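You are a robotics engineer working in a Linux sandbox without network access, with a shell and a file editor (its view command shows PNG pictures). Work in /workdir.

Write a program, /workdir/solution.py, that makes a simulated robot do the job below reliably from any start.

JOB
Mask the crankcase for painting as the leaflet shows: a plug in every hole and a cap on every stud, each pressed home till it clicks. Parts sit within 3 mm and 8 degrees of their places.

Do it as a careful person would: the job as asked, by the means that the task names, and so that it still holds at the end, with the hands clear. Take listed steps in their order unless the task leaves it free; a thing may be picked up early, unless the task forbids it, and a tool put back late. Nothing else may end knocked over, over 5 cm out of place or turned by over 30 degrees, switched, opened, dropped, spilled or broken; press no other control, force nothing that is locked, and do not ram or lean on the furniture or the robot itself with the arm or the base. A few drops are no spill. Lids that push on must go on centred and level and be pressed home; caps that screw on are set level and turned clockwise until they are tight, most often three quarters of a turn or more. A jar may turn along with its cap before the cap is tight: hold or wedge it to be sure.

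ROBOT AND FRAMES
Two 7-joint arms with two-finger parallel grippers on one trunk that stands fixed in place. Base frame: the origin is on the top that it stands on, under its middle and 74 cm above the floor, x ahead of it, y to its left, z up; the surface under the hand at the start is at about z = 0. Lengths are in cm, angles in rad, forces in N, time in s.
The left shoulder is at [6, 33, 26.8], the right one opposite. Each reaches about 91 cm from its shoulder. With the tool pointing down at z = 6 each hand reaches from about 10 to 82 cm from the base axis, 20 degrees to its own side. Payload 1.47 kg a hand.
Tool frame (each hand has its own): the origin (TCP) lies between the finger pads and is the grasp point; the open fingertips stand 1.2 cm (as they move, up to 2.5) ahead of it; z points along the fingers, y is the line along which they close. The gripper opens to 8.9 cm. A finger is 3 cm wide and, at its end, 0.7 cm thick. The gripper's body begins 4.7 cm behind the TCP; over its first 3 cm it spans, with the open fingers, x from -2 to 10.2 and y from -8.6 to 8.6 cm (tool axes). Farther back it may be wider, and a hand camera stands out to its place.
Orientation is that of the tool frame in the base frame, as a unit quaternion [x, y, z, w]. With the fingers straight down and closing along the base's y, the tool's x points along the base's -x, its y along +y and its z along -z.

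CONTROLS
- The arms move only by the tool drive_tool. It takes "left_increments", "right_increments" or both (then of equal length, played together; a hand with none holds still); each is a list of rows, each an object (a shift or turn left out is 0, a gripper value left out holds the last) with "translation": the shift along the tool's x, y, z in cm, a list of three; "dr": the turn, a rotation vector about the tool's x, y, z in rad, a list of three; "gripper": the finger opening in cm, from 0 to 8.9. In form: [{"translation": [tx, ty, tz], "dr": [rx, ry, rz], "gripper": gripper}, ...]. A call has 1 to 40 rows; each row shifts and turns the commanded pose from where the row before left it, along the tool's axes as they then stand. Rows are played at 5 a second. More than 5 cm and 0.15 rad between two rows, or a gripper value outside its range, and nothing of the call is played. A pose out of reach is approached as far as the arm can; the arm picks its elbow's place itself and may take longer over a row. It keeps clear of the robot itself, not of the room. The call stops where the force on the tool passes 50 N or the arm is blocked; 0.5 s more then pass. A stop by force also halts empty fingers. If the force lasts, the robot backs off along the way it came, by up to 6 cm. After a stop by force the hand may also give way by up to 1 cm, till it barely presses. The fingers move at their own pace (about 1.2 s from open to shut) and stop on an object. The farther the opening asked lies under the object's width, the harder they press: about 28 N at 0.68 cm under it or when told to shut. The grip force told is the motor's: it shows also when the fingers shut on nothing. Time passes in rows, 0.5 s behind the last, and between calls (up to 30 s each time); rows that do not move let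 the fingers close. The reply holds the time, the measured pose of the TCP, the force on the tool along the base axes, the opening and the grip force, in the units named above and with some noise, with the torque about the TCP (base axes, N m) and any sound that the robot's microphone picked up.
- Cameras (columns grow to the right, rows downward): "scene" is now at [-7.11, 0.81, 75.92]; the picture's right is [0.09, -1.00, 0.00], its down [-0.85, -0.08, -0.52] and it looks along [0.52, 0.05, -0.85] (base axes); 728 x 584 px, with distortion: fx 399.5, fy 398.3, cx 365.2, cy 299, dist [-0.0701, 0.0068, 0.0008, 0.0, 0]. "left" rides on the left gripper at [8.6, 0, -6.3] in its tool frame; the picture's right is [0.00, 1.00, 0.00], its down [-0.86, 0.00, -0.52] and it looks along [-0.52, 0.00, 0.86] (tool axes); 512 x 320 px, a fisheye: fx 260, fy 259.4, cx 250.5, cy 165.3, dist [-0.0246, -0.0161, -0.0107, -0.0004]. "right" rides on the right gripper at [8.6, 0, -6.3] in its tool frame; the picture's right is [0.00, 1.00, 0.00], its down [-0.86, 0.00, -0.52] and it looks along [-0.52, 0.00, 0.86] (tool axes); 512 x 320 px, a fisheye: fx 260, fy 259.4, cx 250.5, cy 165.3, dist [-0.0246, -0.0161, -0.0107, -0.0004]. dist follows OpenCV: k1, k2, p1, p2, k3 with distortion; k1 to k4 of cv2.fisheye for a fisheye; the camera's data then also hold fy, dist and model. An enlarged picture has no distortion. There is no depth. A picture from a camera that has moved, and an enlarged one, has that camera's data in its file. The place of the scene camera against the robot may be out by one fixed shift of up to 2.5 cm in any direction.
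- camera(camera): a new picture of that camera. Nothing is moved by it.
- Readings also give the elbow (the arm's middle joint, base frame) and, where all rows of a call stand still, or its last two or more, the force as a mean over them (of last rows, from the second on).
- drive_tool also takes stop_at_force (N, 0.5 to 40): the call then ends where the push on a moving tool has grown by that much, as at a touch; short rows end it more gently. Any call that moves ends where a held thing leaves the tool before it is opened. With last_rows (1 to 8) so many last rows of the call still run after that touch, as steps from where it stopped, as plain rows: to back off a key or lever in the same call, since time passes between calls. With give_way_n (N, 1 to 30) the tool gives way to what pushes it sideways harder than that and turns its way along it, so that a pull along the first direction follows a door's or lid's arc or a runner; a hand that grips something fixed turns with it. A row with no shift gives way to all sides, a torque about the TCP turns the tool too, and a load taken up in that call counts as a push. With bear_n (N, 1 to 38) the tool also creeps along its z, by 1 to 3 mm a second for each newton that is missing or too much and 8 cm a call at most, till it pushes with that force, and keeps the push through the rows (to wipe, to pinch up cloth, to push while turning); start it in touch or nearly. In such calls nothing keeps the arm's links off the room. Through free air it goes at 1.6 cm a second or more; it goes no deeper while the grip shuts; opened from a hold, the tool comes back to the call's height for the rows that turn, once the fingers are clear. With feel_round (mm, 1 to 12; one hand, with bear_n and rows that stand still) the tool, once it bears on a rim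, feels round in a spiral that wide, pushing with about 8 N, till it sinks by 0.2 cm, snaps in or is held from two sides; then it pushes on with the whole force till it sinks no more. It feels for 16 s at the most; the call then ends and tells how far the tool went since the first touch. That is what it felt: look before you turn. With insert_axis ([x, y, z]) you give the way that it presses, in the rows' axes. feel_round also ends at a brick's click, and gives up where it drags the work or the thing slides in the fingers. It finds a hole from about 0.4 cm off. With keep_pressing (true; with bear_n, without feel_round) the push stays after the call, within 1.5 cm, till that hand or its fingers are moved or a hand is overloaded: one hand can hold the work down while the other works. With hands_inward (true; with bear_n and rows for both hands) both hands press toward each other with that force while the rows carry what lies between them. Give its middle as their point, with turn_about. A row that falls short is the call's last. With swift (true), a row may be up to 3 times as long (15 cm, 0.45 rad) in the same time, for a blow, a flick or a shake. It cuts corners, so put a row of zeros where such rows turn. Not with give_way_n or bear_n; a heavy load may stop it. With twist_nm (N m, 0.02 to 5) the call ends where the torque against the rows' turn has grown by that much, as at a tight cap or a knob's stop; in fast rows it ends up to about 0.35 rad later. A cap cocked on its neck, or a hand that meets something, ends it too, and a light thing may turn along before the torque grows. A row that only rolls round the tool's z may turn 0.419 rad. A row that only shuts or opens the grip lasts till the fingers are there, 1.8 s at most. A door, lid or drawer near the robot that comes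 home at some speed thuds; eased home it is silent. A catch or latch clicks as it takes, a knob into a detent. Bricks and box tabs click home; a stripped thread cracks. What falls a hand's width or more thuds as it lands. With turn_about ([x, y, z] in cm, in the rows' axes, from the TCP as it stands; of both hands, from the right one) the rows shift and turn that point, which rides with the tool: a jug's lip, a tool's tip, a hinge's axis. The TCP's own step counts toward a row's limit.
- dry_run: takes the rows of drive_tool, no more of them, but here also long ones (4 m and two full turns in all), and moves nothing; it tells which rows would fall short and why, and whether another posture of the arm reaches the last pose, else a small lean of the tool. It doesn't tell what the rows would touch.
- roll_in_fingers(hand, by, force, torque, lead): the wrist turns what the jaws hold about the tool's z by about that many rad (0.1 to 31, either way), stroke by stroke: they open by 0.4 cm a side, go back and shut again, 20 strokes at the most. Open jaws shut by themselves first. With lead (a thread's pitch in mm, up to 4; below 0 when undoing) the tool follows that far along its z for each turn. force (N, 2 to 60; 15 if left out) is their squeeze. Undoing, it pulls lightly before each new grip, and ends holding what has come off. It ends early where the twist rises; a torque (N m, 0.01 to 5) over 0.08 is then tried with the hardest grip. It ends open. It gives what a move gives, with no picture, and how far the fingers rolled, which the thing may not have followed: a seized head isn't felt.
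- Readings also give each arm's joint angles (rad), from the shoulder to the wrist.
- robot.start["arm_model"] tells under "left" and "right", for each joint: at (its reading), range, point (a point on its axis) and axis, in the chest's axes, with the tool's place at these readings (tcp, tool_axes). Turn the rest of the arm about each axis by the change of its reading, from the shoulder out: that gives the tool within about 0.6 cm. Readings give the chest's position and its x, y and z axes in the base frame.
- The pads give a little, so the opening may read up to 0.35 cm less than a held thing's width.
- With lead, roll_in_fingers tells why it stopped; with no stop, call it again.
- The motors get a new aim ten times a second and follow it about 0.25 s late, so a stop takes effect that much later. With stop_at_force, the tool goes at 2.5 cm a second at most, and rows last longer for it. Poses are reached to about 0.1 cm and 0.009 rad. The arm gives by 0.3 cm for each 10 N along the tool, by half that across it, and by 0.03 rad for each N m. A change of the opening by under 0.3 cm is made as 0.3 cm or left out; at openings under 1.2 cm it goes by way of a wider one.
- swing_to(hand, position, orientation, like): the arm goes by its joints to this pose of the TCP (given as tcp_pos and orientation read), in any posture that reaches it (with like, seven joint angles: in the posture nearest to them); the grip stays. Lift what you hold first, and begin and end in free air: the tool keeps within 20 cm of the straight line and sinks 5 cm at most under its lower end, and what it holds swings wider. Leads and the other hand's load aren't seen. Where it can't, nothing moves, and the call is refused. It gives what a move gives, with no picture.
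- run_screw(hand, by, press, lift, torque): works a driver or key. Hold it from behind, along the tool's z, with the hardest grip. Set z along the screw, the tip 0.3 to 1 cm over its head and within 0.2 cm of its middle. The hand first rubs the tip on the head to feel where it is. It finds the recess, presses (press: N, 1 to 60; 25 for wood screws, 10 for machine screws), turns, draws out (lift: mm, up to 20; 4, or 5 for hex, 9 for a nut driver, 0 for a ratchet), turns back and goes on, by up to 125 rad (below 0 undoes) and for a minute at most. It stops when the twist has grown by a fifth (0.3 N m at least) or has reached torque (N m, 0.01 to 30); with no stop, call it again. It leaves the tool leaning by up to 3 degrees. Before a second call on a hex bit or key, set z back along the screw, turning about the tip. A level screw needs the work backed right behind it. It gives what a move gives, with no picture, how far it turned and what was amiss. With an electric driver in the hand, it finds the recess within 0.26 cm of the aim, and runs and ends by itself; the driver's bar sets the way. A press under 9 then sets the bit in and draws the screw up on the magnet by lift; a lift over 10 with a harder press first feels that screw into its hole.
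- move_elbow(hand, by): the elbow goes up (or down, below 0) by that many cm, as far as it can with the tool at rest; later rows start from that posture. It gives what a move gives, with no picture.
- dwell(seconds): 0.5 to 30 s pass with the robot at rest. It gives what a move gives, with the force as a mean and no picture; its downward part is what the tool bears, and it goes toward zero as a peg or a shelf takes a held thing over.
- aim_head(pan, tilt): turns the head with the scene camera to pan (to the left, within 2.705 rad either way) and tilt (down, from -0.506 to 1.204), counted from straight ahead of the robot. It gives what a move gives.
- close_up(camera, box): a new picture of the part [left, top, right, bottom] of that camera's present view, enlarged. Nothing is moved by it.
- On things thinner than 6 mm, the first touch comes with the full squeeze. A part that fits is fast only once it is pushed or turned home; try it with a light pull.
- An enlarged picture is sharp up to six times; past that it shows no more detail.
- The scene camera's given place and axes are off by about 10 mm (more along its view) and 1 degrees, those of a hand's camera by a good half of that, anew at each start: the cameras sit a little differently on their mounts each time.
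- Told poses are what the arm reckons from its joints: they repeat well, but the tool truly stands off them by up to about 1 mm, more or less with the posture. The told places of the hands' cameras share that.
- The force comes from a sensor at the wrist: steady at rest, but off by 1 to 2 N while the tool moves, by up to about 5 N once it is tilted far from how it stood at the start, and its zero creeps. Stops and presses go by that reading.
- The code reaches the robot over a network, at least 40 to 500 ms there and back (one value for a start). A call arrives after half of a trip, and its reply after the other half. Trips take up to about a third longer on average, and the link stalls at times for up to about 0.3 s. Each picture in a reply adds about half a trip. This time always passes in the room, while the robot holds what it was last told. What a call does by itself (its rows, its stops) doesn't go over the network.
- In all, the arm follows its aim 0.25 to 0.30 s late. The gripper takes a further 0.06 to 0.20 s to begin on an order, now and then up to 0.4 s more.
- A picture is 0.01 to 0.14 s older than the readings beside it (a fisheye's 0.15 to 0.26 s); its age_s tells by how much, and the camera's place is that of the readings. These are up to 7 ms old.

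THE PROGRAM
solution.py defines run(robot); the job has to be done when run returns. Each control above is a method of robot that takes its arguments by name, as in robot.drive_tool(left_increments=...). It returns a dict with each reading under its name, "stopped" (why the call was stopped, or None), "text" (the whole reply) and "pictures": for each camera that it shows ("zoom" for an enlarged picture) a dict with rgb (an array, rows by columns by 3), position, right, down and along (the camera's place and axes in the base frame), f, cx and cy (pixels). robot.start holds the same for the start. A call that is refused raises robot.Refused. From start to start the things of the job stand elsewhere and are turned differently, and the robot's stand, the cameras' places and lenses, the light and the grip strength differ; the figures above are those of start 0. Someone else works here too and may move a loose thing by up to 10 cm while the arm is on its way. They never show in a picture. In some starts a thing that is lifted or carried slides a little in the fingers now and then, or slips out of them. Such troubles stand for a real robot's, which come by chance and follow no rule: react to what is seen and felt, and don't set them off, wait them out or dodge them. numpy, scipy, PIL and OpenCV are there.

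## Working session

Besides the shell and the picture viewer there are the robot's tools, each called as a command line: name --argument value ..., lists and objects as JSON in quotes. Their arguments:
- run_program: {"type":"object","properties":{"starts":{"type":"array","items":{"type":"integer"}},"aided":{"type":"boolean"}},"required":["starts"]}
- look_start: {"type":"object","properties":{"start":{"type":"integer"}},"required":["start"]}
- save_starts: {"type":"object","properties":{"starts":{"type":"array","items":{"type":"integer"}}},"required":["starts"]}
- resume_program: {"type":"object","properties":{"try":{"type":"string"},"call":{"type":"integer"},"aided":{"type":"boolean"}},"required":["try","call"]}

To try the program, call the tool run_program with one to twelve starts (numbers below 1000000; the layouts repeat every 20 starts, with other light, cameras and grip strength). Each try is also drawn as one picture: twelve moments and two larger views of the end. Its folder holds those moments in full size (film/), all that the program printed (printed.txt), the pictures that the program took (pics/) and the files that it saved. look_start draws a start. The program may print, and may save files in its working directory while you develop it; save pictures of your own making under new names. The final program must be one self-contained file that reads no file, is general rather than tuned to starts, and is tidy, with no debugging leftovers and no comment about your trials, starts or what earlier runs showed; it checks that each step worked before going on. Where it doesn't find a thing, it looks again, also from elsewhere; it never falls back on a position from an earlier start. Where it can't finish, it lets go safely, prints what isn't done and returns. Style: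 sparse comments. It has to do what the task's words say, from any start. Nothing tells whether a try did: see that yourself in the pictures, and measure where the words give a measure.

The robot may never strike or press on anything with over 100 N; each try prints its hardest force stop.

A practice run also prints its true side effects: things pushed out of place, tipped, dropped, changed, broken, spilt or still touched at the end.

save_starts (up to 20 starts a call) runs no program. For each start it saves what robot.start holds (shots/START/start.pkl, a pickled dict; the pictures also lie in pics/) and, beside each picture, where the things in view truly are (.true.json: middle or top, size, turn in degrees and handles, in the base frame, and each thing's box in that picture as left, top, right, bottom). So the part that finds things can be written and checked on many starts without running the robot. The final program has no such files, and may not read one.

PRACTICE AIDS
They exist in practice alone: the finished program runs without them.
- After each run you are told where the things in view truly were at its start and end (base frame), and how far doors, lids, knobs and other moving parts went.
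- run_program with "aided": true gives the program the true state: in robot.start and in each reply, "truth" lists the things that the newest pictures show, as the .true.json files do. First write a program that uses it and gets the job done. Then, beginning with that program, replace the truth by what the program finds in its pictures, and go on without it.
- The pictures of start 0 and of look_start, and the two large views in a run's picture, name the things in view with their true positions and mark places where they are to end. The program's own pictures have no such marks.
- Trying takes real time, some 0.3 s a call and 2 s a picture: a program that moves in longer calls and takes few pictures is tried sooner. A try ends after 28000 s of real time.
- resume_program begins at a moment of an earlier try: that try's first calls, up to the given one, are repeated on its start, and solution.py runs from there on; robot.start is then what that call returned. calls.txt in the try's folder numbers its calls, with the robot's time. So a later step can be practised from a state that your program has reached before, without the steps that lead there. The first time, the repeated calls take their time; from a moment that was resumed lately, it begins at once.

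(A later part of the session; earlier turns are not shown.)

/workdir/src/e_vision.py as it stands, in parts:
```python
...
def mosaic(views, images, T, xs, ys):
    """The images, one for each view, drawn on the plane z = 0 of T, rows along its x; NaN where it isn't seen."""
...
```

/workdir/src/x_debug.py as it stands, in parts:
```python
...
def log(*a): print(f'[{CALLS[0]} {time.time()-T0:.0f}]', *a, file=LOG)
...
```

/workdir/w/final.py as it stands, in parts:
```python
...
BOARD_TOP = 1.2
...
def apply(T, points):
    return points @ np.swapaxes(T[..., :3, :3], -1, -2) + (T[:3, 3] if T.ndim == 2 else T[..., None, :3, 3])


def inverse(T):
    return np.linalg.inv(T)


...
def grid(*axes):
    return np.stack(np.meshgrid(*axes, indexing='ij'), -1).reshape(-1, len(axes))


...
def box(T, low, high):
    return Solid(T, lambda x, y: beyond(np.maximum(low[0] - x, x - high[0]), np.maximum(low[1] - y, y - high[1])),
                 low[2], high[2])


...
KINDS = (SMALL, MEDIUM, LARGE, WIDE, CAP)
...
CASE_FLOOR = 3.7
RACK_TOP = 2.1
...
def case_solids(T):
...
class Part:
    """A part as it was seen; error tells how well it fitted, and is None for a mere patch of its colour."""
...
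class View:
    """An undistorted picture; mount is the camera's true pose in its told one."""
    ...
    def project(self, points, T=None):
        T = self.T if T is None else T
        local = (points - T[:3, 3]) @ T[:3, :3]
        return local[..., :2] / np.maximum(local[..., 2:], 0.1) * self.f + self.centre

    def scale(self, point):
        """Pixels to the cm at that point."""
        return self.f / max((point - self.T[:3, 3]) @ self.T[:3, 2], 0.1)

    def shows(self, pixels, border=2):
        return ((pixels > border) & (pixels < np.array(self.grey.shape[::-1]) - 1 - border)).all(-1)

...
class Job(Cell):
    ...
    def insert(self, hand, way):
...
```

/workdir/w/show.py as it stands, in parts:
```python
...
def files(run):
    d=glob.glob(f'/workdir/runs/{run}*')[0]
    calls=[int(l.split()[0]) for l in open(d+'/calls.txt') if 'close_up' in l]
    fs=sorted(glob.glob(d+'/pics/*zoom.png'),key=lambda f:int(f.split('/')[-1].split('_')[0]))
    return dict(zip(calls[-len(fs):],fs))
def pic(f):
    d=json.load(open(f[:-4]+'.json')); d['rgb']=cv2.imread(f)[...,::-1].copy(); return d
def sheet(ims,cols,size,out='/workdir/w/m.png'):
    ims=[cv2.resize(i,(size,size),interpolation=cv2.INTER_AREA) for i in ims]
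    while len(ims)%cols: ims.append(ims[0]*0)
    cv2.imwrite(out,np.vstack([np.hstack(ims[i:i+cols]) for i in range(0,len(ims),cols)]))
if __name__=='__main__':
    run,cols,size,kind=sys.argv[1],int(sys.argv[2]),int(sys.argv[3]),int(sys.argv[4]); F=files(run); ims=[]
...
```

View /workdir/w/m.png

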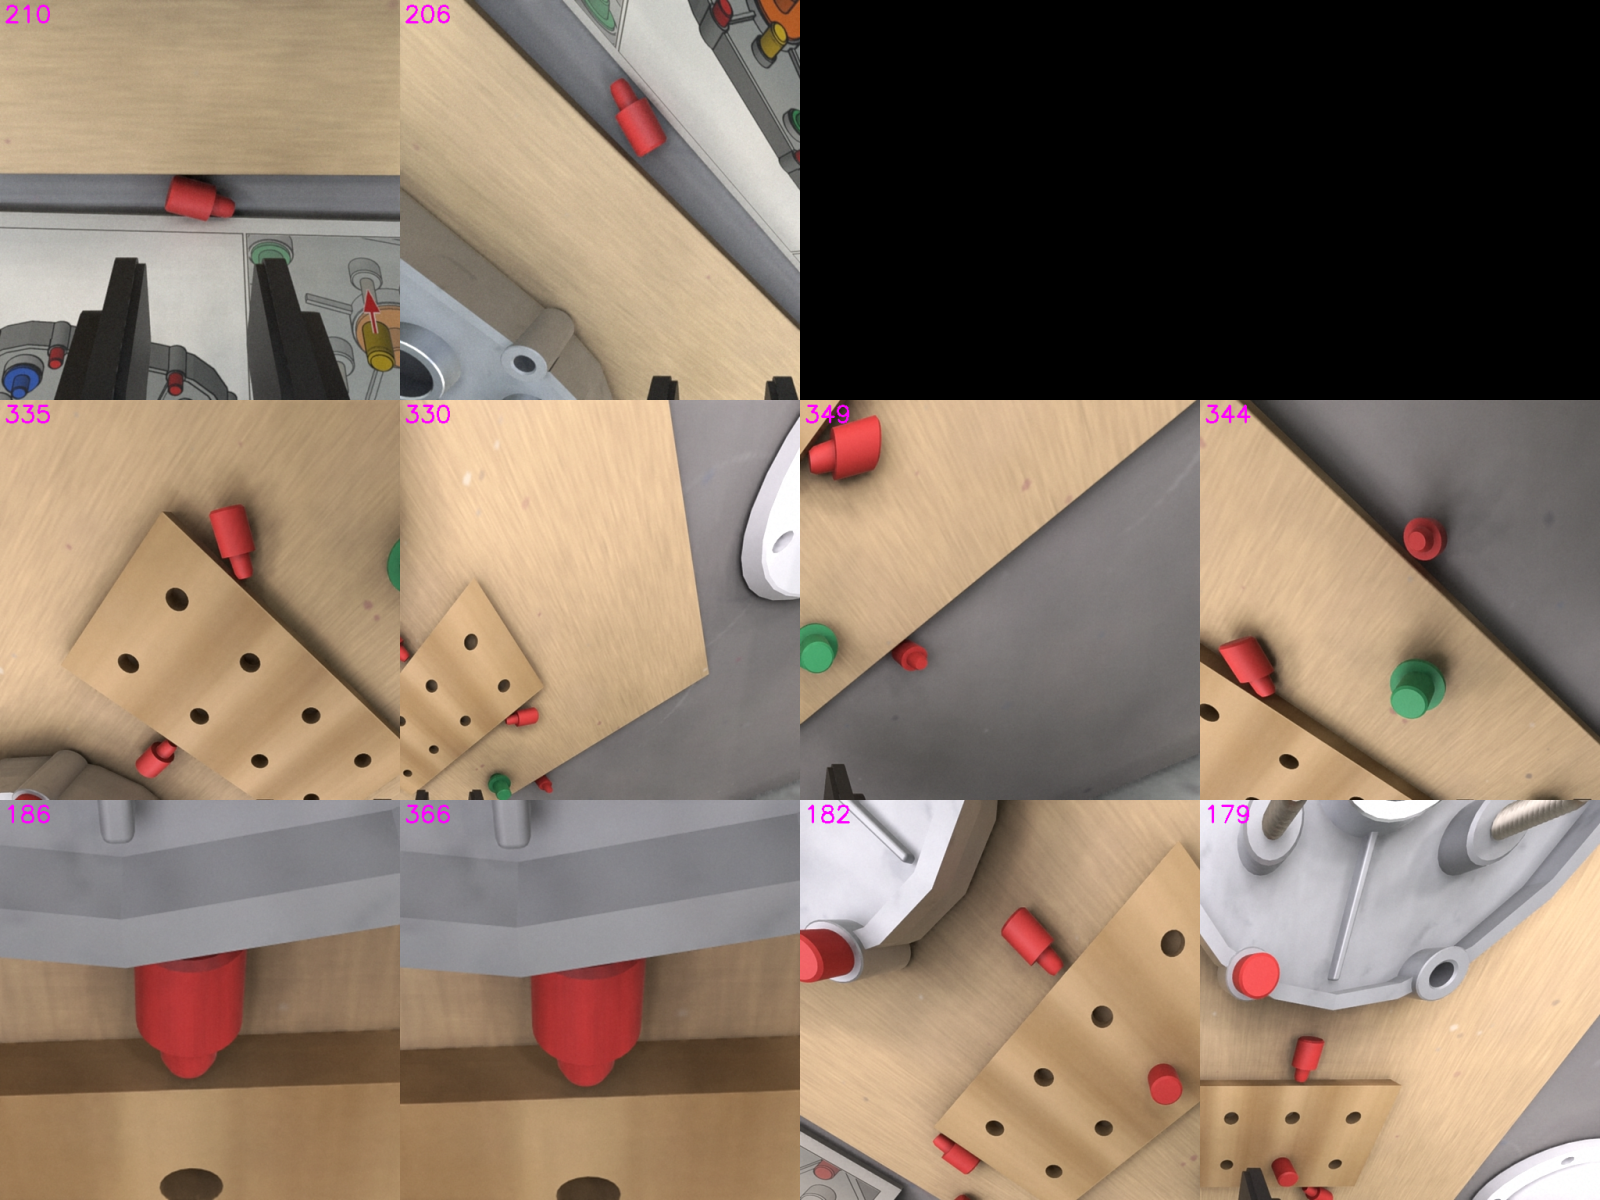

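```bash
cd /workdir/runs; awk '/drive/ {match($0,/F \[[^]]*\]/); s=substr($0,RSTART+3,RLENGTH-4); n=split(s,a," "); if (a[1]*a[1]+a[2]*a[2]>36 || a[3]>24) print}' 016_start8/log.txt | cut -c1-200; echo; grep -n "feel_round" 016_start*/log.txt | cut -c1-330; grep -h MOUTH 016*/log.txt
```

```text
[165 132]   drive r 2 {} [39.36  0.77  6.97] F [-3.1 -5.5 15.6] w 1.36 27.5  
[166 133]   drive r 2 {} [39.37  0.8   6.93] F [-5.6 -7.3 21.4] w 1.36 27.7  ['heard: snap']
[258 213]   drive r 2 {} [45.33 -6.43  7.73] F [-6.6 -4.3 19.8] w 1.4 28.1  
[259 214]   drive r 2 {} [45.29 -6.47  7.61] F [-8.7 -5.6 22.9] w 1.4 28.3  ['heard: snap']
[291 241]   drive r 3 {} [ 44.03 -18.58   7.54] F [-6.7  0.1 16.2] w 1.4 28.1  
[292 242]   drive r 2 {} [ 44.04 -18.57   7.55] F [-8.9 -0.7 20.6] w 1.4 28.0  
[293 243]   drive r 2 {} [ 43.98 -18.57   7.44] F [-11.3  -1.5  25.3] w 1.4 27.5  ['heard: snap']
[327 272]   drive l 1 {} [31.49 -6.44  7.4 ] F [-4.3  7.1 20.6] w 1.4 27.7  ['heard: snap']
[366 304]   drive l 2 {} [ 29.09 -17.61   7.02] F [-1.6  7.7 18.3] w 1.36 28.1  
[367 305]   drive l 2 {} [ 29.12 -17.62   6.99] F [-1.8  7.4 20.5] w 1.36 27.7  
[368 306]   drive l 2 {} [ 29.09 -17.56   6.91] F [-3.  11.1 24.4] w 1.36 28.4  ['heard: snap']
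[406 335]   drive l 2 {} [ 35.09 -22.51   7.27] F [-2.4  7.6 10.8] w 1.36 28.0  
[407 336]   drive l 2 {} [ 35.1  -22.5    7.24] F [-3.1  7.5 13.3] w 1.36 27.6  
[408 338]   drive l 2 {} [ 35.12 -22.54   7.21] F [-4.7  9.9 17.9] w 1.36 27.8  
[409 339]   drive l 2 {} [ 35.1  -22.52   7.1 ] F [-4.6 10.7 19. ] w 1.36 28.0  ['heard: snap']
[444 367]   drive r 1 {} [ 40.19 -20.48   7.99] F [-5.  -3.6 16.6] w 1.49 28.3  
[445 368]   drive r 2 {} [ 40.21 -20.52   7.91] F [-7.3 -5.1 24.1] w 1.49 27.1  ['heard: snap']
[475 394]   drive l 1 {} [ 33.64 -15.07   7.96] F [-3.7  6.8 13.3] w 1.49 27.9  
[476 395]   drive l 1 {} [ 33.64 -15.08   7.95] F [-3.9  8.8 18.2] w 1.49 27.6  
[477 395]   drive l 1 {} [ 33.68 -15.09   7.95] F [-4.6 10.1 21.2] w 1.49 28.1  
[478 396]   drive l 1 {} [ 33.65 -15.03   7.82] F [-5.9 11.  23.4] w 1.49 28.0  ['heard: snap']
[513 424]   drive r 1 {} [ 39.79 -15.04   8.03] F [-4.5 -4.6 16.3] w 1.49 28.1  
[514 425]   drive r 1 {} [ 39.8  -15.05   8.03] F [-7.1 -6.3 23.1] w 1.49 28.2  
[515 426]   drive r 1 {} [ 39.78 -15.08   7.87] F [-8.8 -8.7 25.5] w 1.49 28.2  ['heard: snap']
[548 454]   drive r 2 {} [ 35.09 -20.45   8.3 ] F [-6.4 -5.  22. ] w 1.49 27.9  ['heard: snap']
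[696 565]   drive r 3 {} [37.36 -7.12  8.04] F [-5.8 -7.4 14. ] w 1.49 28.2  
[697 566]   drive r 2 {} [37.37 -7.11  8.03] F [-6.  -9.  18.1] w 1.49 28.2  
[698 567]   drive r 2 {} [37.4  -7.11  7.98] F [ -7.7 -10.7  22.1] w 1.49 28.0  
[699 568]   drive r 2 {} [37.42 -7.11  7.79] F [ -8.4 -11.2  24.6] w 1.49 27.6  ['heard: snap']
[777 644]   drive r 2 {} [32.82 -7.33  8.16] F [-3.1 -6.  20.9] w 1.49 28.2  
[778 645]   drive r 2 {} [32.87 -7.4   7.91] F [-2.1 -7.9 22.6] w 1.49 27.6  
[779 646]   drive r 1 {} [32.92 -7.44  7.52] F [-1.4 -6.8 17.6] w 1.49 27.7  
[847 712]   drive r 1 {} [41.78 -1.92  7.06] F [-6.1 -4.3 18. ] w 1.49 27.4  ['heard: snap']

016_start17/log.txt:556:[784 654]   drive r 4 {'bear_n': 10, 'feel_round': 4} [36.17  8.35  7.35] F [ 0.  -1.5  1. ] w 1.47 26.7 stopped in row 4 (right hand): it sank and bears again, or is held from two ['the right tool went since the first touch: [-0.01, 0.02, -1.86]', 'heard: snap']
016_start18/log.txt:353:[513 444]   drive l 4 {'bear_n': 10, 'feel_round': 4} [28.66 -4.91  8.03] F [ 0.1 -0.2  0. ] w 1.47 27.6 stopped in row 4 (left hand): it sank and bears again, or is held from two  ['the left tool went since the first touch: [-0.06, 0.08, -0.53]']
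016_start18/log.txt:505:[707 604]   drive r 4 {'bear_n': 10, 'feel_round': 4} [37.68 -0.42  6.99] F [0.2 1.  1.1] w 1.47 28.0 stopped in row 4 (right hand): it sank and bears again, or is held from two ['the right tool went since the first touch: [-0.09, 0.11, -1.82]', 'heard: snap']
016_start18/log.txt:531:[739 634]   drive r 4 {'bear_n': 10, 'feel_round': 4} [29.94 -0.65  7.34] F [1.5 0.3 0.7] w 1.43 28.0 stopped in row 4 (right hand): it sank and bears again, or is held from two ['the right tool went since the first touch: [0.05, 0.01, -0.1]', 'heard: snap']
016_start18/log.txt:559:[775 664]   drive r 4 {'bear_n': 10, 'feel_round': 4} [38.21  7.31  6.59] F [-0.7  0.3  0.9] w 1.47 28.0 stopped in row 4 (right hand): it sank and bears again, or is held from two ['the right tool went since the first touch: [-0.01, 0.01, -1.87]', 'heard: snap']
016_start3/log.txt:522:[725 575]   drive r 4 {'bear_n': 10, 'feel_round': 4} [37.72 -0.51  7.44] F [0.  1.  0.7] w 1.49 28.2 stopped in row 4 (right hand): it sank and bears again, or is held from two ['the right tool went since the first touch: [-0.02, 0.03, -1.84]', 'heard: snap']
016_start3/log.txt:573:[790 626]   drive r 4 {'bear_n': 10, 'feel_round': 4} [36.23  8.41  7.35] F [0.4 1.2 1.2] w 1.49 27.5 stopped in row 4 (right hand): it sank and bears again, or is held from two ['the right tool went since the first touch: [0.03, 0.07, -0.13]', 'heard: snap']
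016_start8/log.txt:489:[695 564]   drive r 4 {'bear_n': 10, 'feel_round': 4} [37.35 -7.13  8.07] F [-1.2 -5.   2.4] w 1.49 28.1 stopped in row 4 (right hand): it sank and bears again, or is held from two ['the right tool went since the first touch: [-0.05, -0.46, 0.01]']
016_start8/log.txt:520:[735 604]   drive r 4 {'bear_n': 10, 'feel_round': 4} [ 42.77 -10.97   7.1 ] F [0.  0.7 0.7] w 1.49 27.9 stopped in row 4 (right hand): it sank and bears again, or is held from two ['the right tool went since the first touch: [0.01, -0.33, -2.04]', 'heard: snap']
016_start8/log.txt:547:[774 641]   drive r 4 {'bear_n': 10, 'feel_round': 4} [32.77 -7.3   8.45] F [ 0.1 -0.5  1.4] w 1.52 27.7 stopped in row 4 (right hand): it sank and bears again, or is held from two ['the right tool went since the first touch: [0.36, 0.15, -0.9]']
016_start8/log.txt:610:[845 710]   drive r 4 {'bear_n': 10, 'feel_round': 4} [41.8  -1.93  7.15] F [ 0.2 -0.4  2.3] w 1.49 28.0 stopped in row 4 (right hand): it sank and bears again, or is held from two ['the right tool went since the first touch: [0.58, -0.39, -1.85]']
016_start8/log.txt:663:[913 776]   drive r 4 {'bear_n': 10, 'feel_round': 4} [34.49 -1.96  7.44] F [ 0.4 -1.1  1.5] w 1.49 27.9 stopped in row 4 (right hand): it sank and bears again, or is held from two ['the right tool went since the first touch: [0.56, -0.3, -2.03]', 'heard: snap']
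[698 577] MOUTH end_on -0.72 ratio 0.97 flipped False
[722 597] MOUTH end_on -0.72 ratio 0.99 flipped False
[766 632] MOUTH end_on -0.72 ratio 0.99 flipped False
[805 666] MOUTH end_on 0.73 ratio 0.40 flipped False
[830 687] MOUTH end_on -0.79 ratio 0.99 flipped False
[865 718] MOUTH end_on -0.67 ratio 0.98 flipped False
[890 740] MOUTH end_on -0.72 ratio 0.99 flipped False
[692 585] MOUTH end_on 0.73 ratio 0.98 flipped True
[724 614] MOUTH end_on -0.91 ratio 0.98 flipped False
[757 646] MOUTH end_on -0.72 ratio 0.97 flipped False
[799 679] MOUTH end_on -0.71 ratio 0.98 flipped False
[708 557] MOUTH end_on -0.69 ratio 0.99 flipped False
[747 587] MOUTH end_on 0.69 ratio 0.66 flipped False
[772 607] MOUTH end_on 0.68 ratio 0.65 flipped False
[810 638] MOUTH end_on 0.64 ratio 0.47 flipped False
[834 657] MOUTH end_on 0.69 ratio 0.45 flipped False
[871 687] MOUTH end_on -0.64 ratio 0.97 flipped False
[718 580] MOUTH end_on -0.70 ratio 0.99 flipped False
[755 616] MOUTH end_on 0.69 ratio 0.57 flipped False
[805 663] MOUTH end_on -0.70 ratio 0.99 flipped False
[829 682] MOUTH end_on -0.71 ratio 0.99 flipped False
[870 726] MOUTH end_on 0.66 ratio 0.70 flipped False
[897 750] MOUTH end_on 0.70 ratio 0.59 flipped False
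```

```bash
cd /workdir/runs; grep -v "drive\|travel\|survey" 016_start8/log.txt | sed -n '/fill wide/,/fill stud/p' | cut -c1-230
```

```text
[551 456] ==== fill wide plug clock 791.1
[565 465] inspect right [ 31.06 -42.74   2.1 ] 1.4s wide plug [ 31.29 -42.79   2.6 ] tilt 0 az 0 e 0.038 | dtrue [-0.11  0.01  0.  ] tilt 0
[565 466] plan 0.7s 
      cost 1.20 ang 0 G [0.   0.   1.21] w 1.5/2.7 tool [ 31.29 -42.79   5.21] z [ 0.  0. -1.] q [-0.15 -0.49 -0.25  2.9  -0.18  0.72 -1.81] 
      cost 0.22 ang 0 G [0.   0.   1.21] w 1.5/2.7 tool [37.52 -6.45  7.91] z [ 0.  0. -1.] q [ 0.95 -0.04 -0.25  2.41 -0.01  0.77 -1.9 ]
[569 468]   single fit wide plug [ 31.33 -42.84   2.6 ] tilt 0 az 0 e 0.068 | dtrue [-0.07 -0.04  0.  ] tilt 0 moved [ 0.04 -0.05  0.  ]
[569 468] fill_one TROUBLE it has been moved
[569 468] ==== fill wide plug clock 814.5
[583 477] inspect right [ 31.1  -42.76   2.1 ] 1.2s wide plug [ 31.36 -42.78   2.6 ] tilt 0 az 0 e 0.025 | dtrue [-0.04  0.02  0.  ] tilt 0
[583 478] plan 0.6s 
      cost 1.23 ang 0 G [0.5  0.   1.21] w 1.5/2.7 tool [ 31.86 -42.78   5.21] z [ 0.  0. -1.] q [-0.58 -0.46  0.25  2.89  0.17  0.71  2.66] 
      cost 0.22 ang 0 G [0.5  0.   1.21] w 1.5/2.7 tool [37.65 -5.97  7.91] z [ 0.  0. -1.] q [ 0.46 -0.02  0.25  2.39  0.01  0.77  2.54]
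[587 480]   single fit wide plug [ 31.35 -42.78   2.6 ] tilt 0 az 0 e 0.082 | dtrue [-0.05  0.02 -0.  ] tilt 0 moved [-0.01 -0.01 -0.  ]
[587 480] fill_one TROUBLE it has been moved
[587 480] ==== fill wide plug clock 838.1
[601 492] inspect right [ 31.07 -42.77   2.1 ] 1.6s wide plug [ 31.29 -42.79   2.6 ] tilt 0 az 0 e 0.028 | dtrue [-0.11  0.01  0.  ] tilt 0
[601 493] plan 0.7s 
      cost 1.42 ang 0 G [-0.5   0.    1.21] w 1.5/2.7 tool [ 31.29 -42.29   5.21] z [ 0.  0. -1.] q [-0.14 -0.49 -0.25  2.91 -0.18  0.72 -1.79] 
      cost 0.22 ang 0 G [-0.5   0.    1.21] w 1.5/2.7 tool [37.09 -6.2   7.91] z [ 0.  0. -1.] q [ 0.96 -0.04 -0.25  2.41 -0.02  0.77 -1.89]
[605 495]   single fit wide plug [ 31.32 -42.81   2.6 ] tilt 0 az 0 e 0.076 | dtrue [-0.08 -0.01  0.  ] tilt 0 moved [ 0.03 -0.02  0.  ]
[605 495] fill_one TROUBLE it has been moved
[605 495] ==== fill wide plug clock 863.0
[619 506] inspect right [ 31.09 -42.75   2.1 ] 1.3s wide plug [ 31.35 -42.79   2.6 ] tilt 0 az 0 e 0.026 | dtrue [-0.05  0.01  0.  ] tilt 0
[619 506] plan 0.5s 
      cost 1.24 ang -7 G [-0.8   0.    1.21] w 1.5/2.7 tool [ 30.8  -43.11   5.31] z [-0.11 -0.07 -0.99] q [-0.55 -0.43  0.25  2.84  0.01  0.8   2.28] 
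      cost 0.24 ang -7 G [-0.8   0.    1.21] w 1.5/2.7 tool [37.52 -7.09  8.01] z [-0.   -0.13 -0.99] q [ 0.48  0.01  0.25  2.34 -0.13  0.89  2.39]
[623 508]   single fit wide plug [ 31.31 -42.79   2.6 ] tilt 0 az 0 e 0.094 | dtrue [-0.09  0.01  0.  ] tilt 0 moved [-0.04 -0.    0.  ]
[623 508] fill_one TROUBLE it has been moved
[623 508] ==== fill wide plug clock 886.8
[637 518] inspect right [ 31.09 -42.77   2.1 ] 1.1s wide plug [ 31.27 -42.77   2.6 ] tilt 0 az 0 e 0.028 | dtrue [-0.13  0.03  0.  ] tilt 0
[637 518] plan 0.4s 
      cost 0.91 ang -22 G [-0.91  0.    1.27] w 1.5/2.7 tool [ 31.18 -42.42   5.52] z [-0.1   0.37 -0.92] q [-0.31 -0.25 -0.25  2.68  0.25  1.   -2.54] 
      cost 0.36 ang -22 G [-0.91  0.    1.27] w 1.5/2.7 tool [37.18 -6.36  8.22] z [-0.37  0.1  -0.92] q [ 0.32  0.14  0.25  2.17  0.28  1.12 -2.47]
[641 520]   single fit wide plug [ 31.37 -42.82   2.6 ] tilt 0 az 0 e 0.081 | dtrue [-0.03 -0.02  0.  ] tilt 0 moved [ 0.1  -0.05  0.  ]
[641 520] fill_one TROUBLE it has been moved
[641 520] ==== fill wide plug clock 910.1
[653 528] inspect TROUBLE it is not where it seemed to be
[653 528] fill_one TROUBLE it is not where it seemed to be
[653 528] ==== fill wide plug clock 922.0
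[665 535] inspect TROUBLE it is not where it seemed to be
[665 535] fill_one TROUBLE it is not where it seemed to be
[665 535] ==== fill wide plug clock 934.9
[679 544] inspect right [ 31.08 -42.75   2.1 ] 1.2s wide plug [ 31.34 -42.79   2.6 ] tilt 0 az 0 e 0.023 | dtrue [-0.06  0.01  0.  ] tilt 0
[679 545] plan 0.4s 
      cost 1.46 ang 7 G [0.4  0.   1.21] w 1.5/2.7 tool [ 31.11 -42.72   5.26] z [-0.13  0.03 -0.99] q [-0.6  -0.38  0.25  2.8   0.1   0.85 -0.18] 
      cost 0.23 ang 7 G [0.4  0.   1.21] w 1.5/2.7 tool [37.35 -6.62  7.96] z [-0.09 -0.09 -0.99] q [ 0.46  0.04  0.25  2.29 -0.03  0.94 -0.06]
[684 548]   single fit wide plug [ 31.24 -42.8    2.6 ] tilt 0 az 0 e 0.005 | dtrue [-0.16 -0.    0.  ] tilt 0 moved [-0.1  -0.02  0.  ]
[692 553] HELD wide plug [37.52 -6.57  9.87] tilt 0 az -112 e None | dtrue [-0.08 -0.17  0.07] tilt 1
[702 570] ==== fill stud cap clock 997.1
```

```bash
cd /workdir/w; python3 show.py 016_start8 4 400 3 569 587 605 623 653 653- 665 665- 565 565- 684 692; sed -n '/==== fill wide plug clock 934/,/==== fill stud cap clock/p' ../runs/016_start8/log.txt | grep drive | cut -c1-260 | tail -16;  grep -B9 -A4 "^\[77[789] " ../runs/016_start8/log.txt | cut -c1-200
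```

```text
[680 545]   drive r 2 {} [ 35.12 -49.4   10.57] F [ 0.  -0.1  0. ] w 2.64 0.0  
[685 548]   drive r 2 {'stop_at_force': 8} [ 30.99 -42.73   7.24] F [0.2 0.3 0.1] w 2.64 0.2  
[686 549]   drive r 8 {'stop_at_force': 5} [ 31.01 -42.77   5.23] F [0.2 0.1 0.1] w 2.64 0.0  
[687 550]   drive r 2 {} [ 31.01 -42.77   5.23] F [0.2 0.3 0.4] w 1.43 28.4  
[688 551]   drive r 4 {} [ 31.03 -42.71   9.8 ] F [ 0.2  0.  -0.4] w 1.43 27.8  
[693 554]   drive r 3 {'stop_at_force': 6} [37.42 -6.68  9.25] F [-0.1  0.2 -0.1] w 1.49 27.5  
[694 556]   drive r 16 {'stop_at_force': 6} [37.37 -6.66  8.53] F [ 0.2 -0.2 -0.4] w 1.49 28.5 stopped in row 12 (right hand): the force on the tool changed by as much as 
[695 564]   drive r 4 {'bear_n': 10, 'feel_round': 4} [37.35 -7.13  8.07] F [-1.2 -5.   2.4] w 1.49 28.1 stopped in row 4 (right hand): it sank and bears again, or is held from two ['the right tool went since the first touch: [-0.05, -0.46, 0.01]']
[696 565]   drive r 3 {} [37.36 -7.12  8.04] F [-5.8 -7.4 14. ] w 1.49 28.2  
[697 566]   drive r 2 {} [37.37 -7.11  8.03] F [-6.  -9.  18.1] w 1.49 28.2  
[698 567]   drive r 2 {} [37.4  -7.11  7.98] F [ -7.7 -10.7  22.1] w 1.49 28.0  
[699 568]   drive r 2 {} [37.42 -7.11  7.79] F [ -8.4 -11.2  24.6] w 1.49 27.6  ['heard: snap']
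[700 569]   drive r 2 {} [37.42 -7.12  7.78] F [-0.1  0.2  0.2] w 2.67 0.0  
[701 570]   drive r 2 {} [37.3  -6.94  8.79] F [ 0.1  0.1 -0.5] w 2.67 0.1  
[702 570]   drive r 2 {} [37.36 -6.9  11.37] F [ 0.3  0.2 -0.5] w 2.67 0.1  
[764 623]   drive r 2 {} [ 45.38 -48.3    4.07] F [0.2 0.3 0. ] w 1.24 27.7  
[765 624]   drive r 3 {} [ 45.36 -48.27   8.58] F [-0.2  0.3  0.3] w 1.24 28.0  
[770 631]   travel r [32.42 -7.45 11.93] 0.4s
[771 632] HELD stud cap [33.88 -8.93 10.58] tilt 0 az 20 e None | dtrue [-7.32  0.37  4.48] tilt 0
[772 633]   drive r 2 {'stop_at_force': 6} [32.39 -7.54  9.82] F [-0.3  0.4  0.6] w 1.43 27.9  
[773 634]   drive r 26 {'stop_at_force': 6} [32.39 -7.48  9.37] F [-0.2  0.4  1.5] w 1.49 27.5 stopped in row 8 (right hand): the force on the tool changed by as much as  
[774 641]   drive r 4 {'bear_n': 10, 'feel_round': 4} [32.77 -7.3   8.45] F [ 0.1 -0.5  1.4] w 1.52 27.7 stopped in row 4 (right hand): it sank and bears again, or is held from two ['the right tool we
[775 642]   drive r 2 {} [32.77 -7.3   8.38] F [-2.4 -3.2 13.2] w 1.52 27.5  
[776 643]   drive r 1 {} [32.79 -7.31  8.31] F [-3.2 -4.4 17.5] w 1.52 27.5  
[777 644]   drive r 2 {} [32.82 -7.33  8.16] F [-3.1 -6.  20.9] w 1.49 28.2  
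[778 645]   drive r 2 {} [32.87 -7.4   7.91] F [-2.1 -7.9 22.6] w 1.49 27.6  
[779 646]   drive r 1 {} [32.92 -7.44  7.52] F [-1.4 -6.8 17.6] w 1.49 27.7  
[780 647]   drive r 2 {} [32.91 -7.47  7.46] F [-0.2  0.1  0.1] w 2.73 0.1  
[781 648]   drive r 2 {} [32.79 -7.33  8.94] F [-0.1  0.2  0.4] w 2.73 0.1  
[782 648]   drive r 2 {} [32.79 -7.36 11.47] F [0.  0.  0.1] w 2.73 0.1  
[783 648]   drive r 2 {} [32.79 -7.35 11.46] F [0.  0.1 0.1] w 0.0 21.8  
```

View /workdir/w/m.png

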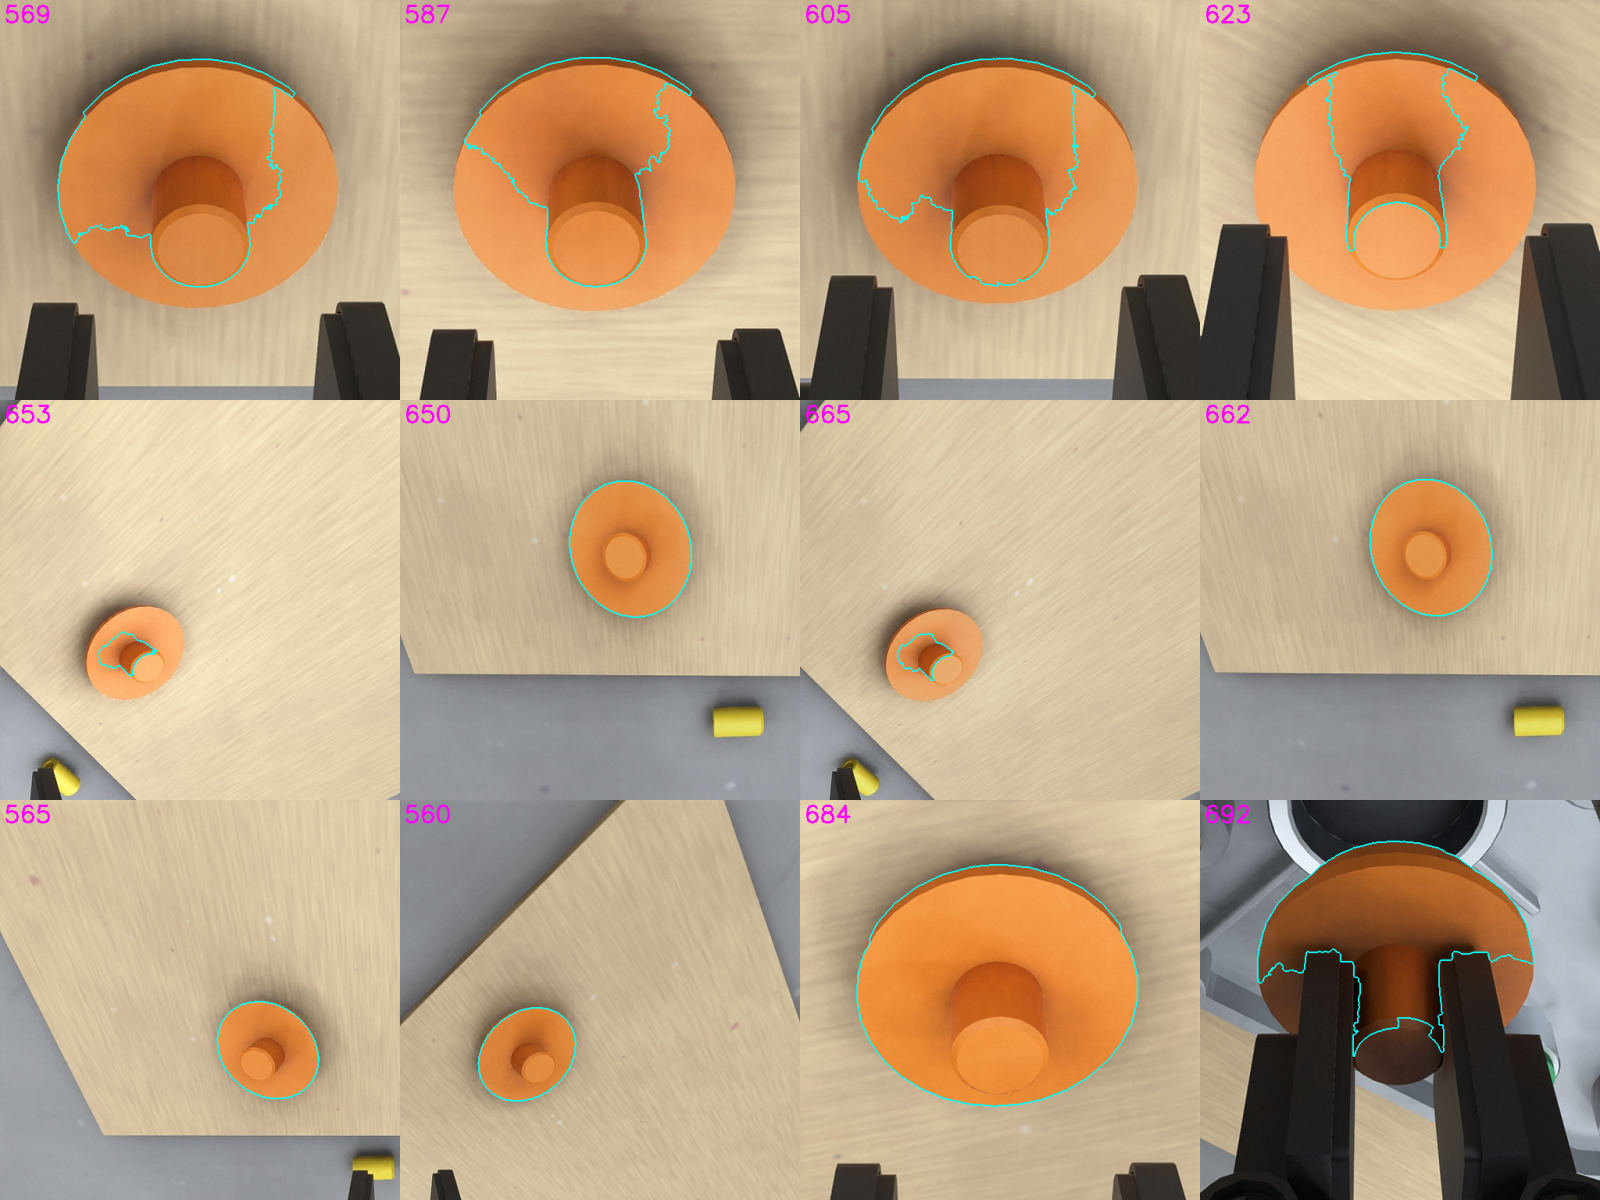

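```bash
cd /workdir/w; cat mock.py | head -60; cat > st.py <<'EOF'
import pickle,sys,glob,numpy as np,cv2
sys.path.insert(0,'/workdir/w')
from final import *
from show import files,pic,sheet
np.set_printoptions(precision=2, suppress=True, linewidth=250)
def state(run,call=None):
    fs=sorted(glob.glob(f'/workdir/runs/{run}/state_*.pkl'),key=lambda f:int(f.split('_')[-1][:-4]))
    f=fs[0] if call is None else [f for f in fs if int(f.split('_')[-1][:-4])<=call][-1]
    return pickle.load(open(f,'rb'))
def boxes(d):
    return [(T,c[1],c[0]) for ss in d['solids'] for T,z0,z1,c,n in ss if n.startswith('box') and z1 in (BOARD_TOP,RACK_TOP) or n.startswith('box') and z0==-8]
def load(job,d):
    d=dict(d)
    for h, (m, c) in zip(job.hands, d.pop('hands')): h.mount, h.case = m, c
    job.loose, job.seated = [[Part(KINDS[k], T, e) for k, T, e in ps] for ps in d.pop('parts')]
    job.open_seats = dict(zip(KINDS, d.pop('open')))
    fl, bo = [[box(T, c[1], c[0]) for T, z0, z1, c, n in ss if n.startswith('box') and not (z1 == CASE_FLOOR + 0.35)] for ss in d.pop('solids')]
    job.__dict__.update(d); job.floors = fl[:2] + case_solids(job.case) + fl[2:]; job.bounds = bo
def overlay(run,call,side):
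    d=state(run,call); F=files(run); p=pic(F[call]); v=View(p,d['hands'][side][0]); im=p['rgb'][...,::-1].copy()
    for T,lo,hi in boxes(d):
        c=[(lo[0],lo[1]),(hi[0],lo[1]),(hi[0],hi[1]),(lo[0],hi[1]),(lo[0],lo[1])]
        for a,b in zip(c,c[1:]):
            P=apply(T,np.linspace((*a,hi[2]),(*b,hi[2]),400)); P=P[apply(inverse(v.T),P)[:,2]>2]
            for q in v.project(P):
                if v.shows(q): cv2.circle(im,tuple(q.round().astype(int).tolist()),1,(255,255,0),-1)
    cv2.putText(im,f'{call} {v.scale(np.array([*v.T[:2,3],0])+v.T[:3,2]*0):.0f}',(5,28),0,1,(255,0,255),2)
    return im
if __name__=='__main__':
    sheet([overlay('016_start2',210,0),overlay('016_start2',206,0)]+[overlay('016_start12',c,1) for c in (335,344,182,186)],3,520)
    d=state('016_start2'); print(d['board'],d['half'],boxes(d)[-1])
EOF
python3 st.py
```

```text
import sys,pickle,time
sys.path.insert(0,'/workdir/w')
from final import *
np.set_printoptions(precision=2,suppress=True,linewidth=220)
class Mock:
    class Refused(Exception): pass
    def __init__(s,n):
        s.start=pickle.load(open(f'/workdir/shots/{n}/start.pkl','rb')); s.s=dict(s.start); s.n=0
    def camera(s,camera): return s.start
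    def swing_to(s,hand,position,orientation,like):
        s.n+=1; s.s=dict(s.s); s.s.update({hand+'_tcp_pos':position,hand+'_orientation':orientation,hand+'_joint angles':like}); return s.s
[[ 1.    0.    0.   31.43]
 [ 0.    1.    0.   -1.96]
 [ 0.    0.    1.    0.  ]
 [ 0.    0.    0.    1.  ]] [16.2  36.08] (array([[ 0.5 ,  0.  , -0.87, 49.93],
       [ 0.  ,  1.  ,  0.  , -1.96],
       [ 0.87,  0.  ,  0.5 ,  0.  ],
       [ 0.  ,  0.  ,  0.  ,  1.  ]]), (0, np.float64(-23.675000000001564), -8), (31, np.float64(19.374999999998035), 0))
```

View /workdir/w/m.png

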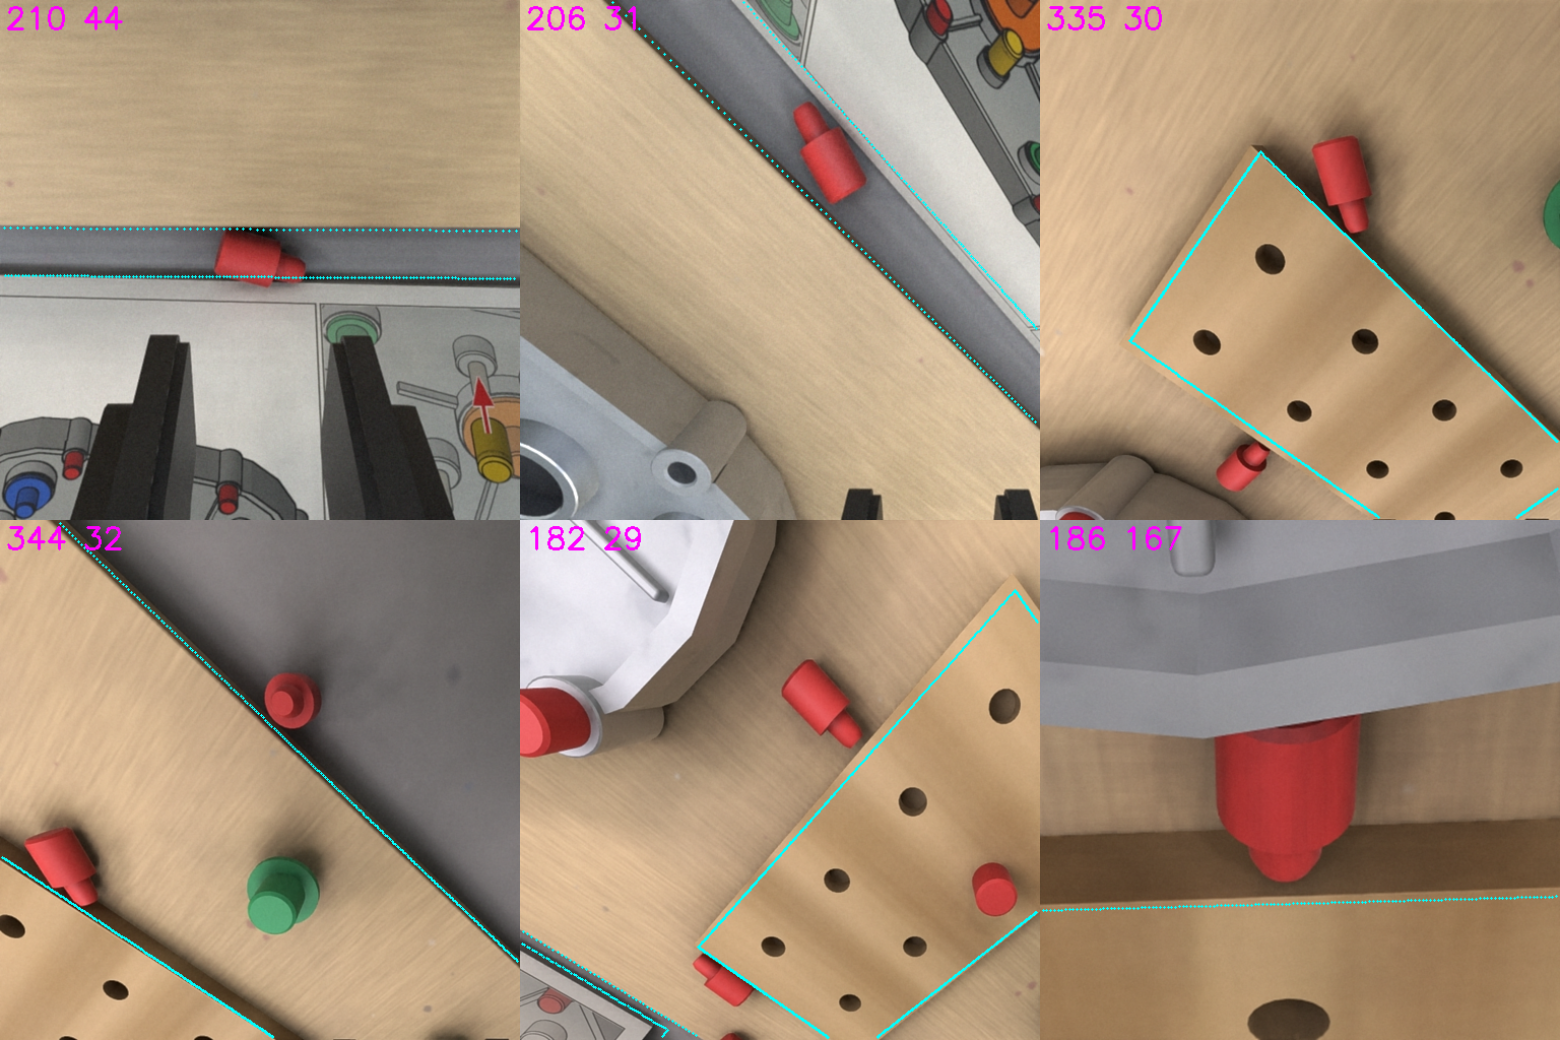

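```bash
cd /workdir/w; cat > t20.py <<'EOF'
from st import *
import re
for run in ('016_start2','016_start12','016_start3','016_start8','016_start17','016_start18'):
    d=state(run); F=files(run); T,lo,hi=boxes(d)[-1]; B=d['board']
    foot=apply(inverse(B),T[:3,3])[0]; rows=[]
    for c,f in F.items():
        p=pic(f)
        if p['position'][2]>40: continue
        v=View(p,d['hands'][0][0])
        # which hand: from log
        side=None
        for l in open(f'/workdir/runs/{run}/calls.txt'):
            if l.split()[0]==str(c): side=1 if 'left' in l else 0
        if side is None: continue
        v=View(p,d['hands'][side][0])
        xs=foot+np.arange(-1.2,1.5,0.03); ys=np.arange(lo[1]+1,hi[1]-1,0.2)
        P=apply(B,grid(xs,ys,[0]))
        if (apply(inverse(v.T),P)[:,2]>2).mean()<.2: continue
        m=mosaic([v],[v.grey],B,xs,ys); ok=~np.isnan(m).any(0)&(apply(inverse(v.T),P)[:,2].reshape(m.shape)>2).all(0)
        if ok.sum()<20: continue
        g=np.gradient(gaussian_filter(np.median(np.log(m[:,ok]+10),1),1.5)); x=xs[g.argmax()]
        e=apply(inverse(B),v.T[:3,3]); s=(x-e[0])/e[2]
        if g.max()>0.04 and abs(s)<1.5: rows.append((s,x-foot))
    r=np.array(rows)
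    if len(r)>2:
        fit=least_squares(lambda k:k[0]+k[1]*r[:,0]-r[:,1],[0,0.3],loss='soft_l1',f_scale=.05).x
        print(run,len(r),'gap',foot-d['half'][0],'edge dx,z',fit,'plane at z0',fit[0]-fit[1]*.577,'slopes',r[:,0].min(),r[:,0].max(), np.median(np.abs(fit[0]+fit[1]*r[:,0]-r[:,1])))
EOF
head -3 ../runs/016_start2/calls.txt; grep close_up ../runs/016_start2/calls.txt | head -3; python3 t20.py
```

```text
1 0.1 s camera
2 0.2 s camera
3 4.7 s drive_tool
15 20.2 s close_up
20 26.9 s close_up
23 31.4 s close_up
016_start2 48 gap 2.3000000000000007 edge dx,z [-0.22  0.72] plane at z0 -0.6403685589884711 slopes -0.2155479187377753 1.4676846553380778 0.07274039354966338
016_start12 12 gap 1.9999999999999964 edge dx,z [-0.42  0.7 ] plane at z0 -0.8214349813005815 slopes -0.2218767711986696 1.1785995952808601 0.16212519962484961
016_start3 19 gap 2.3000000000000007 edge dx,z [-0.26  0.8 ] plane at z0 -0.7267349406428079 slopes -0.18939407941012598 1.1671115101185003 0.11553363473175232
016_start8 23 gap 1.6000000000000014 edge dx,z [-0.15  0.64] plane at z0 -0.5240366262586789 slopes -0.16903097872017453 1.3963150910712572 0.08445262991431793
016_start17 23 gap 2.099999999999998 edge dx,z [-0.18  0.72] plane at z0 -0.5988372776706877 slopes -0.38496296922117695 1.1161149618103539 0.08963453490467699
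016_start18 27 gap 1.5000000000000036 edge dx,z [-0.09  0.65] plane at z0 -0.46884731040018324 slopes -0.24522611676257844 1.4900301679526458 0.05462141569586931
```

```bash
cd /workdir/w; cat ../runs/016_start2/pics/024_zoom.json; python3 - <<'EOF'
s=open('t20.py').read()
s=s.replace("""        side=None
        for l in open(f'/workdir/runs/{run}/calls.txt'):
            if l.split()[0]==str(c): side=1 if 'left' in l else 0
        if side is None: continue
""","""        tr=[(int(m[1]),m[2]) for m in re.finditer(r'\\[(\\d+) \\d+\\] +(?:travel|drive) (\\w)',open(f'/workdir/runs/{run}/log.txt').read())]
        side=int([h for k,h in tr if k<=c][-1]=='l')
""")
open('t20.py','w').write(s)
EOF
python3 t20.py
```

```text
{"position": [29.4, 3.32, 21.06], "right": [0.0414, 0.9992, -0.0015], "down": [0.8549, -0.0346, 0.5177], "along": [0.5172, -0.0227, -0.8556], "f": 299.3, "cx": 252.0, "cy": 285.3, "age_s": 0.179}016_start2 48 gap 2.3000000000000007 edge dx,z [-0.22  0.7 ] plane at z0 -0.623138688158975 slopes -0.2155479187377753 1.4676846553380778 0.0778308712148536
016_start12 13 gap 1.9999999999999964 edge dx,z [-0.3   0.61] plane at z0 -0.6490447584016099 slopes -0.21357953894612638 1.4795604384342973 0.061315230431680245
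016_start3 19 gap 2.3000000000000007 edge dx,z [-0.23  0.72] plane at z0 -0.6488377586393212 slopes -0.18939407941012598 1.1671115101185003 0.06957823966465704
016_start8 22 gap 1.6000000000000014 edge dx,z [-0.14  0.5 ] plane at z0 -0.43287563129109574 slopes -0.16903097872017453 1.4152432457373505 0.03941191347758129
016_start17 24 gap 2.099999999999998 edge dx,z [-0.17  0.55] plane at z0 -0.48884459820349585 slopes -0.3669437739638349 1.4630614019286443 0.041546715831583675
016_start18 29 gap 1.5000000000000036 edge dx,z [-0.08  0.52] plane at z0 -0.3740117427222589 slopes -0.24522611676257844 1.4900301679526458 0.029821117040926742
```

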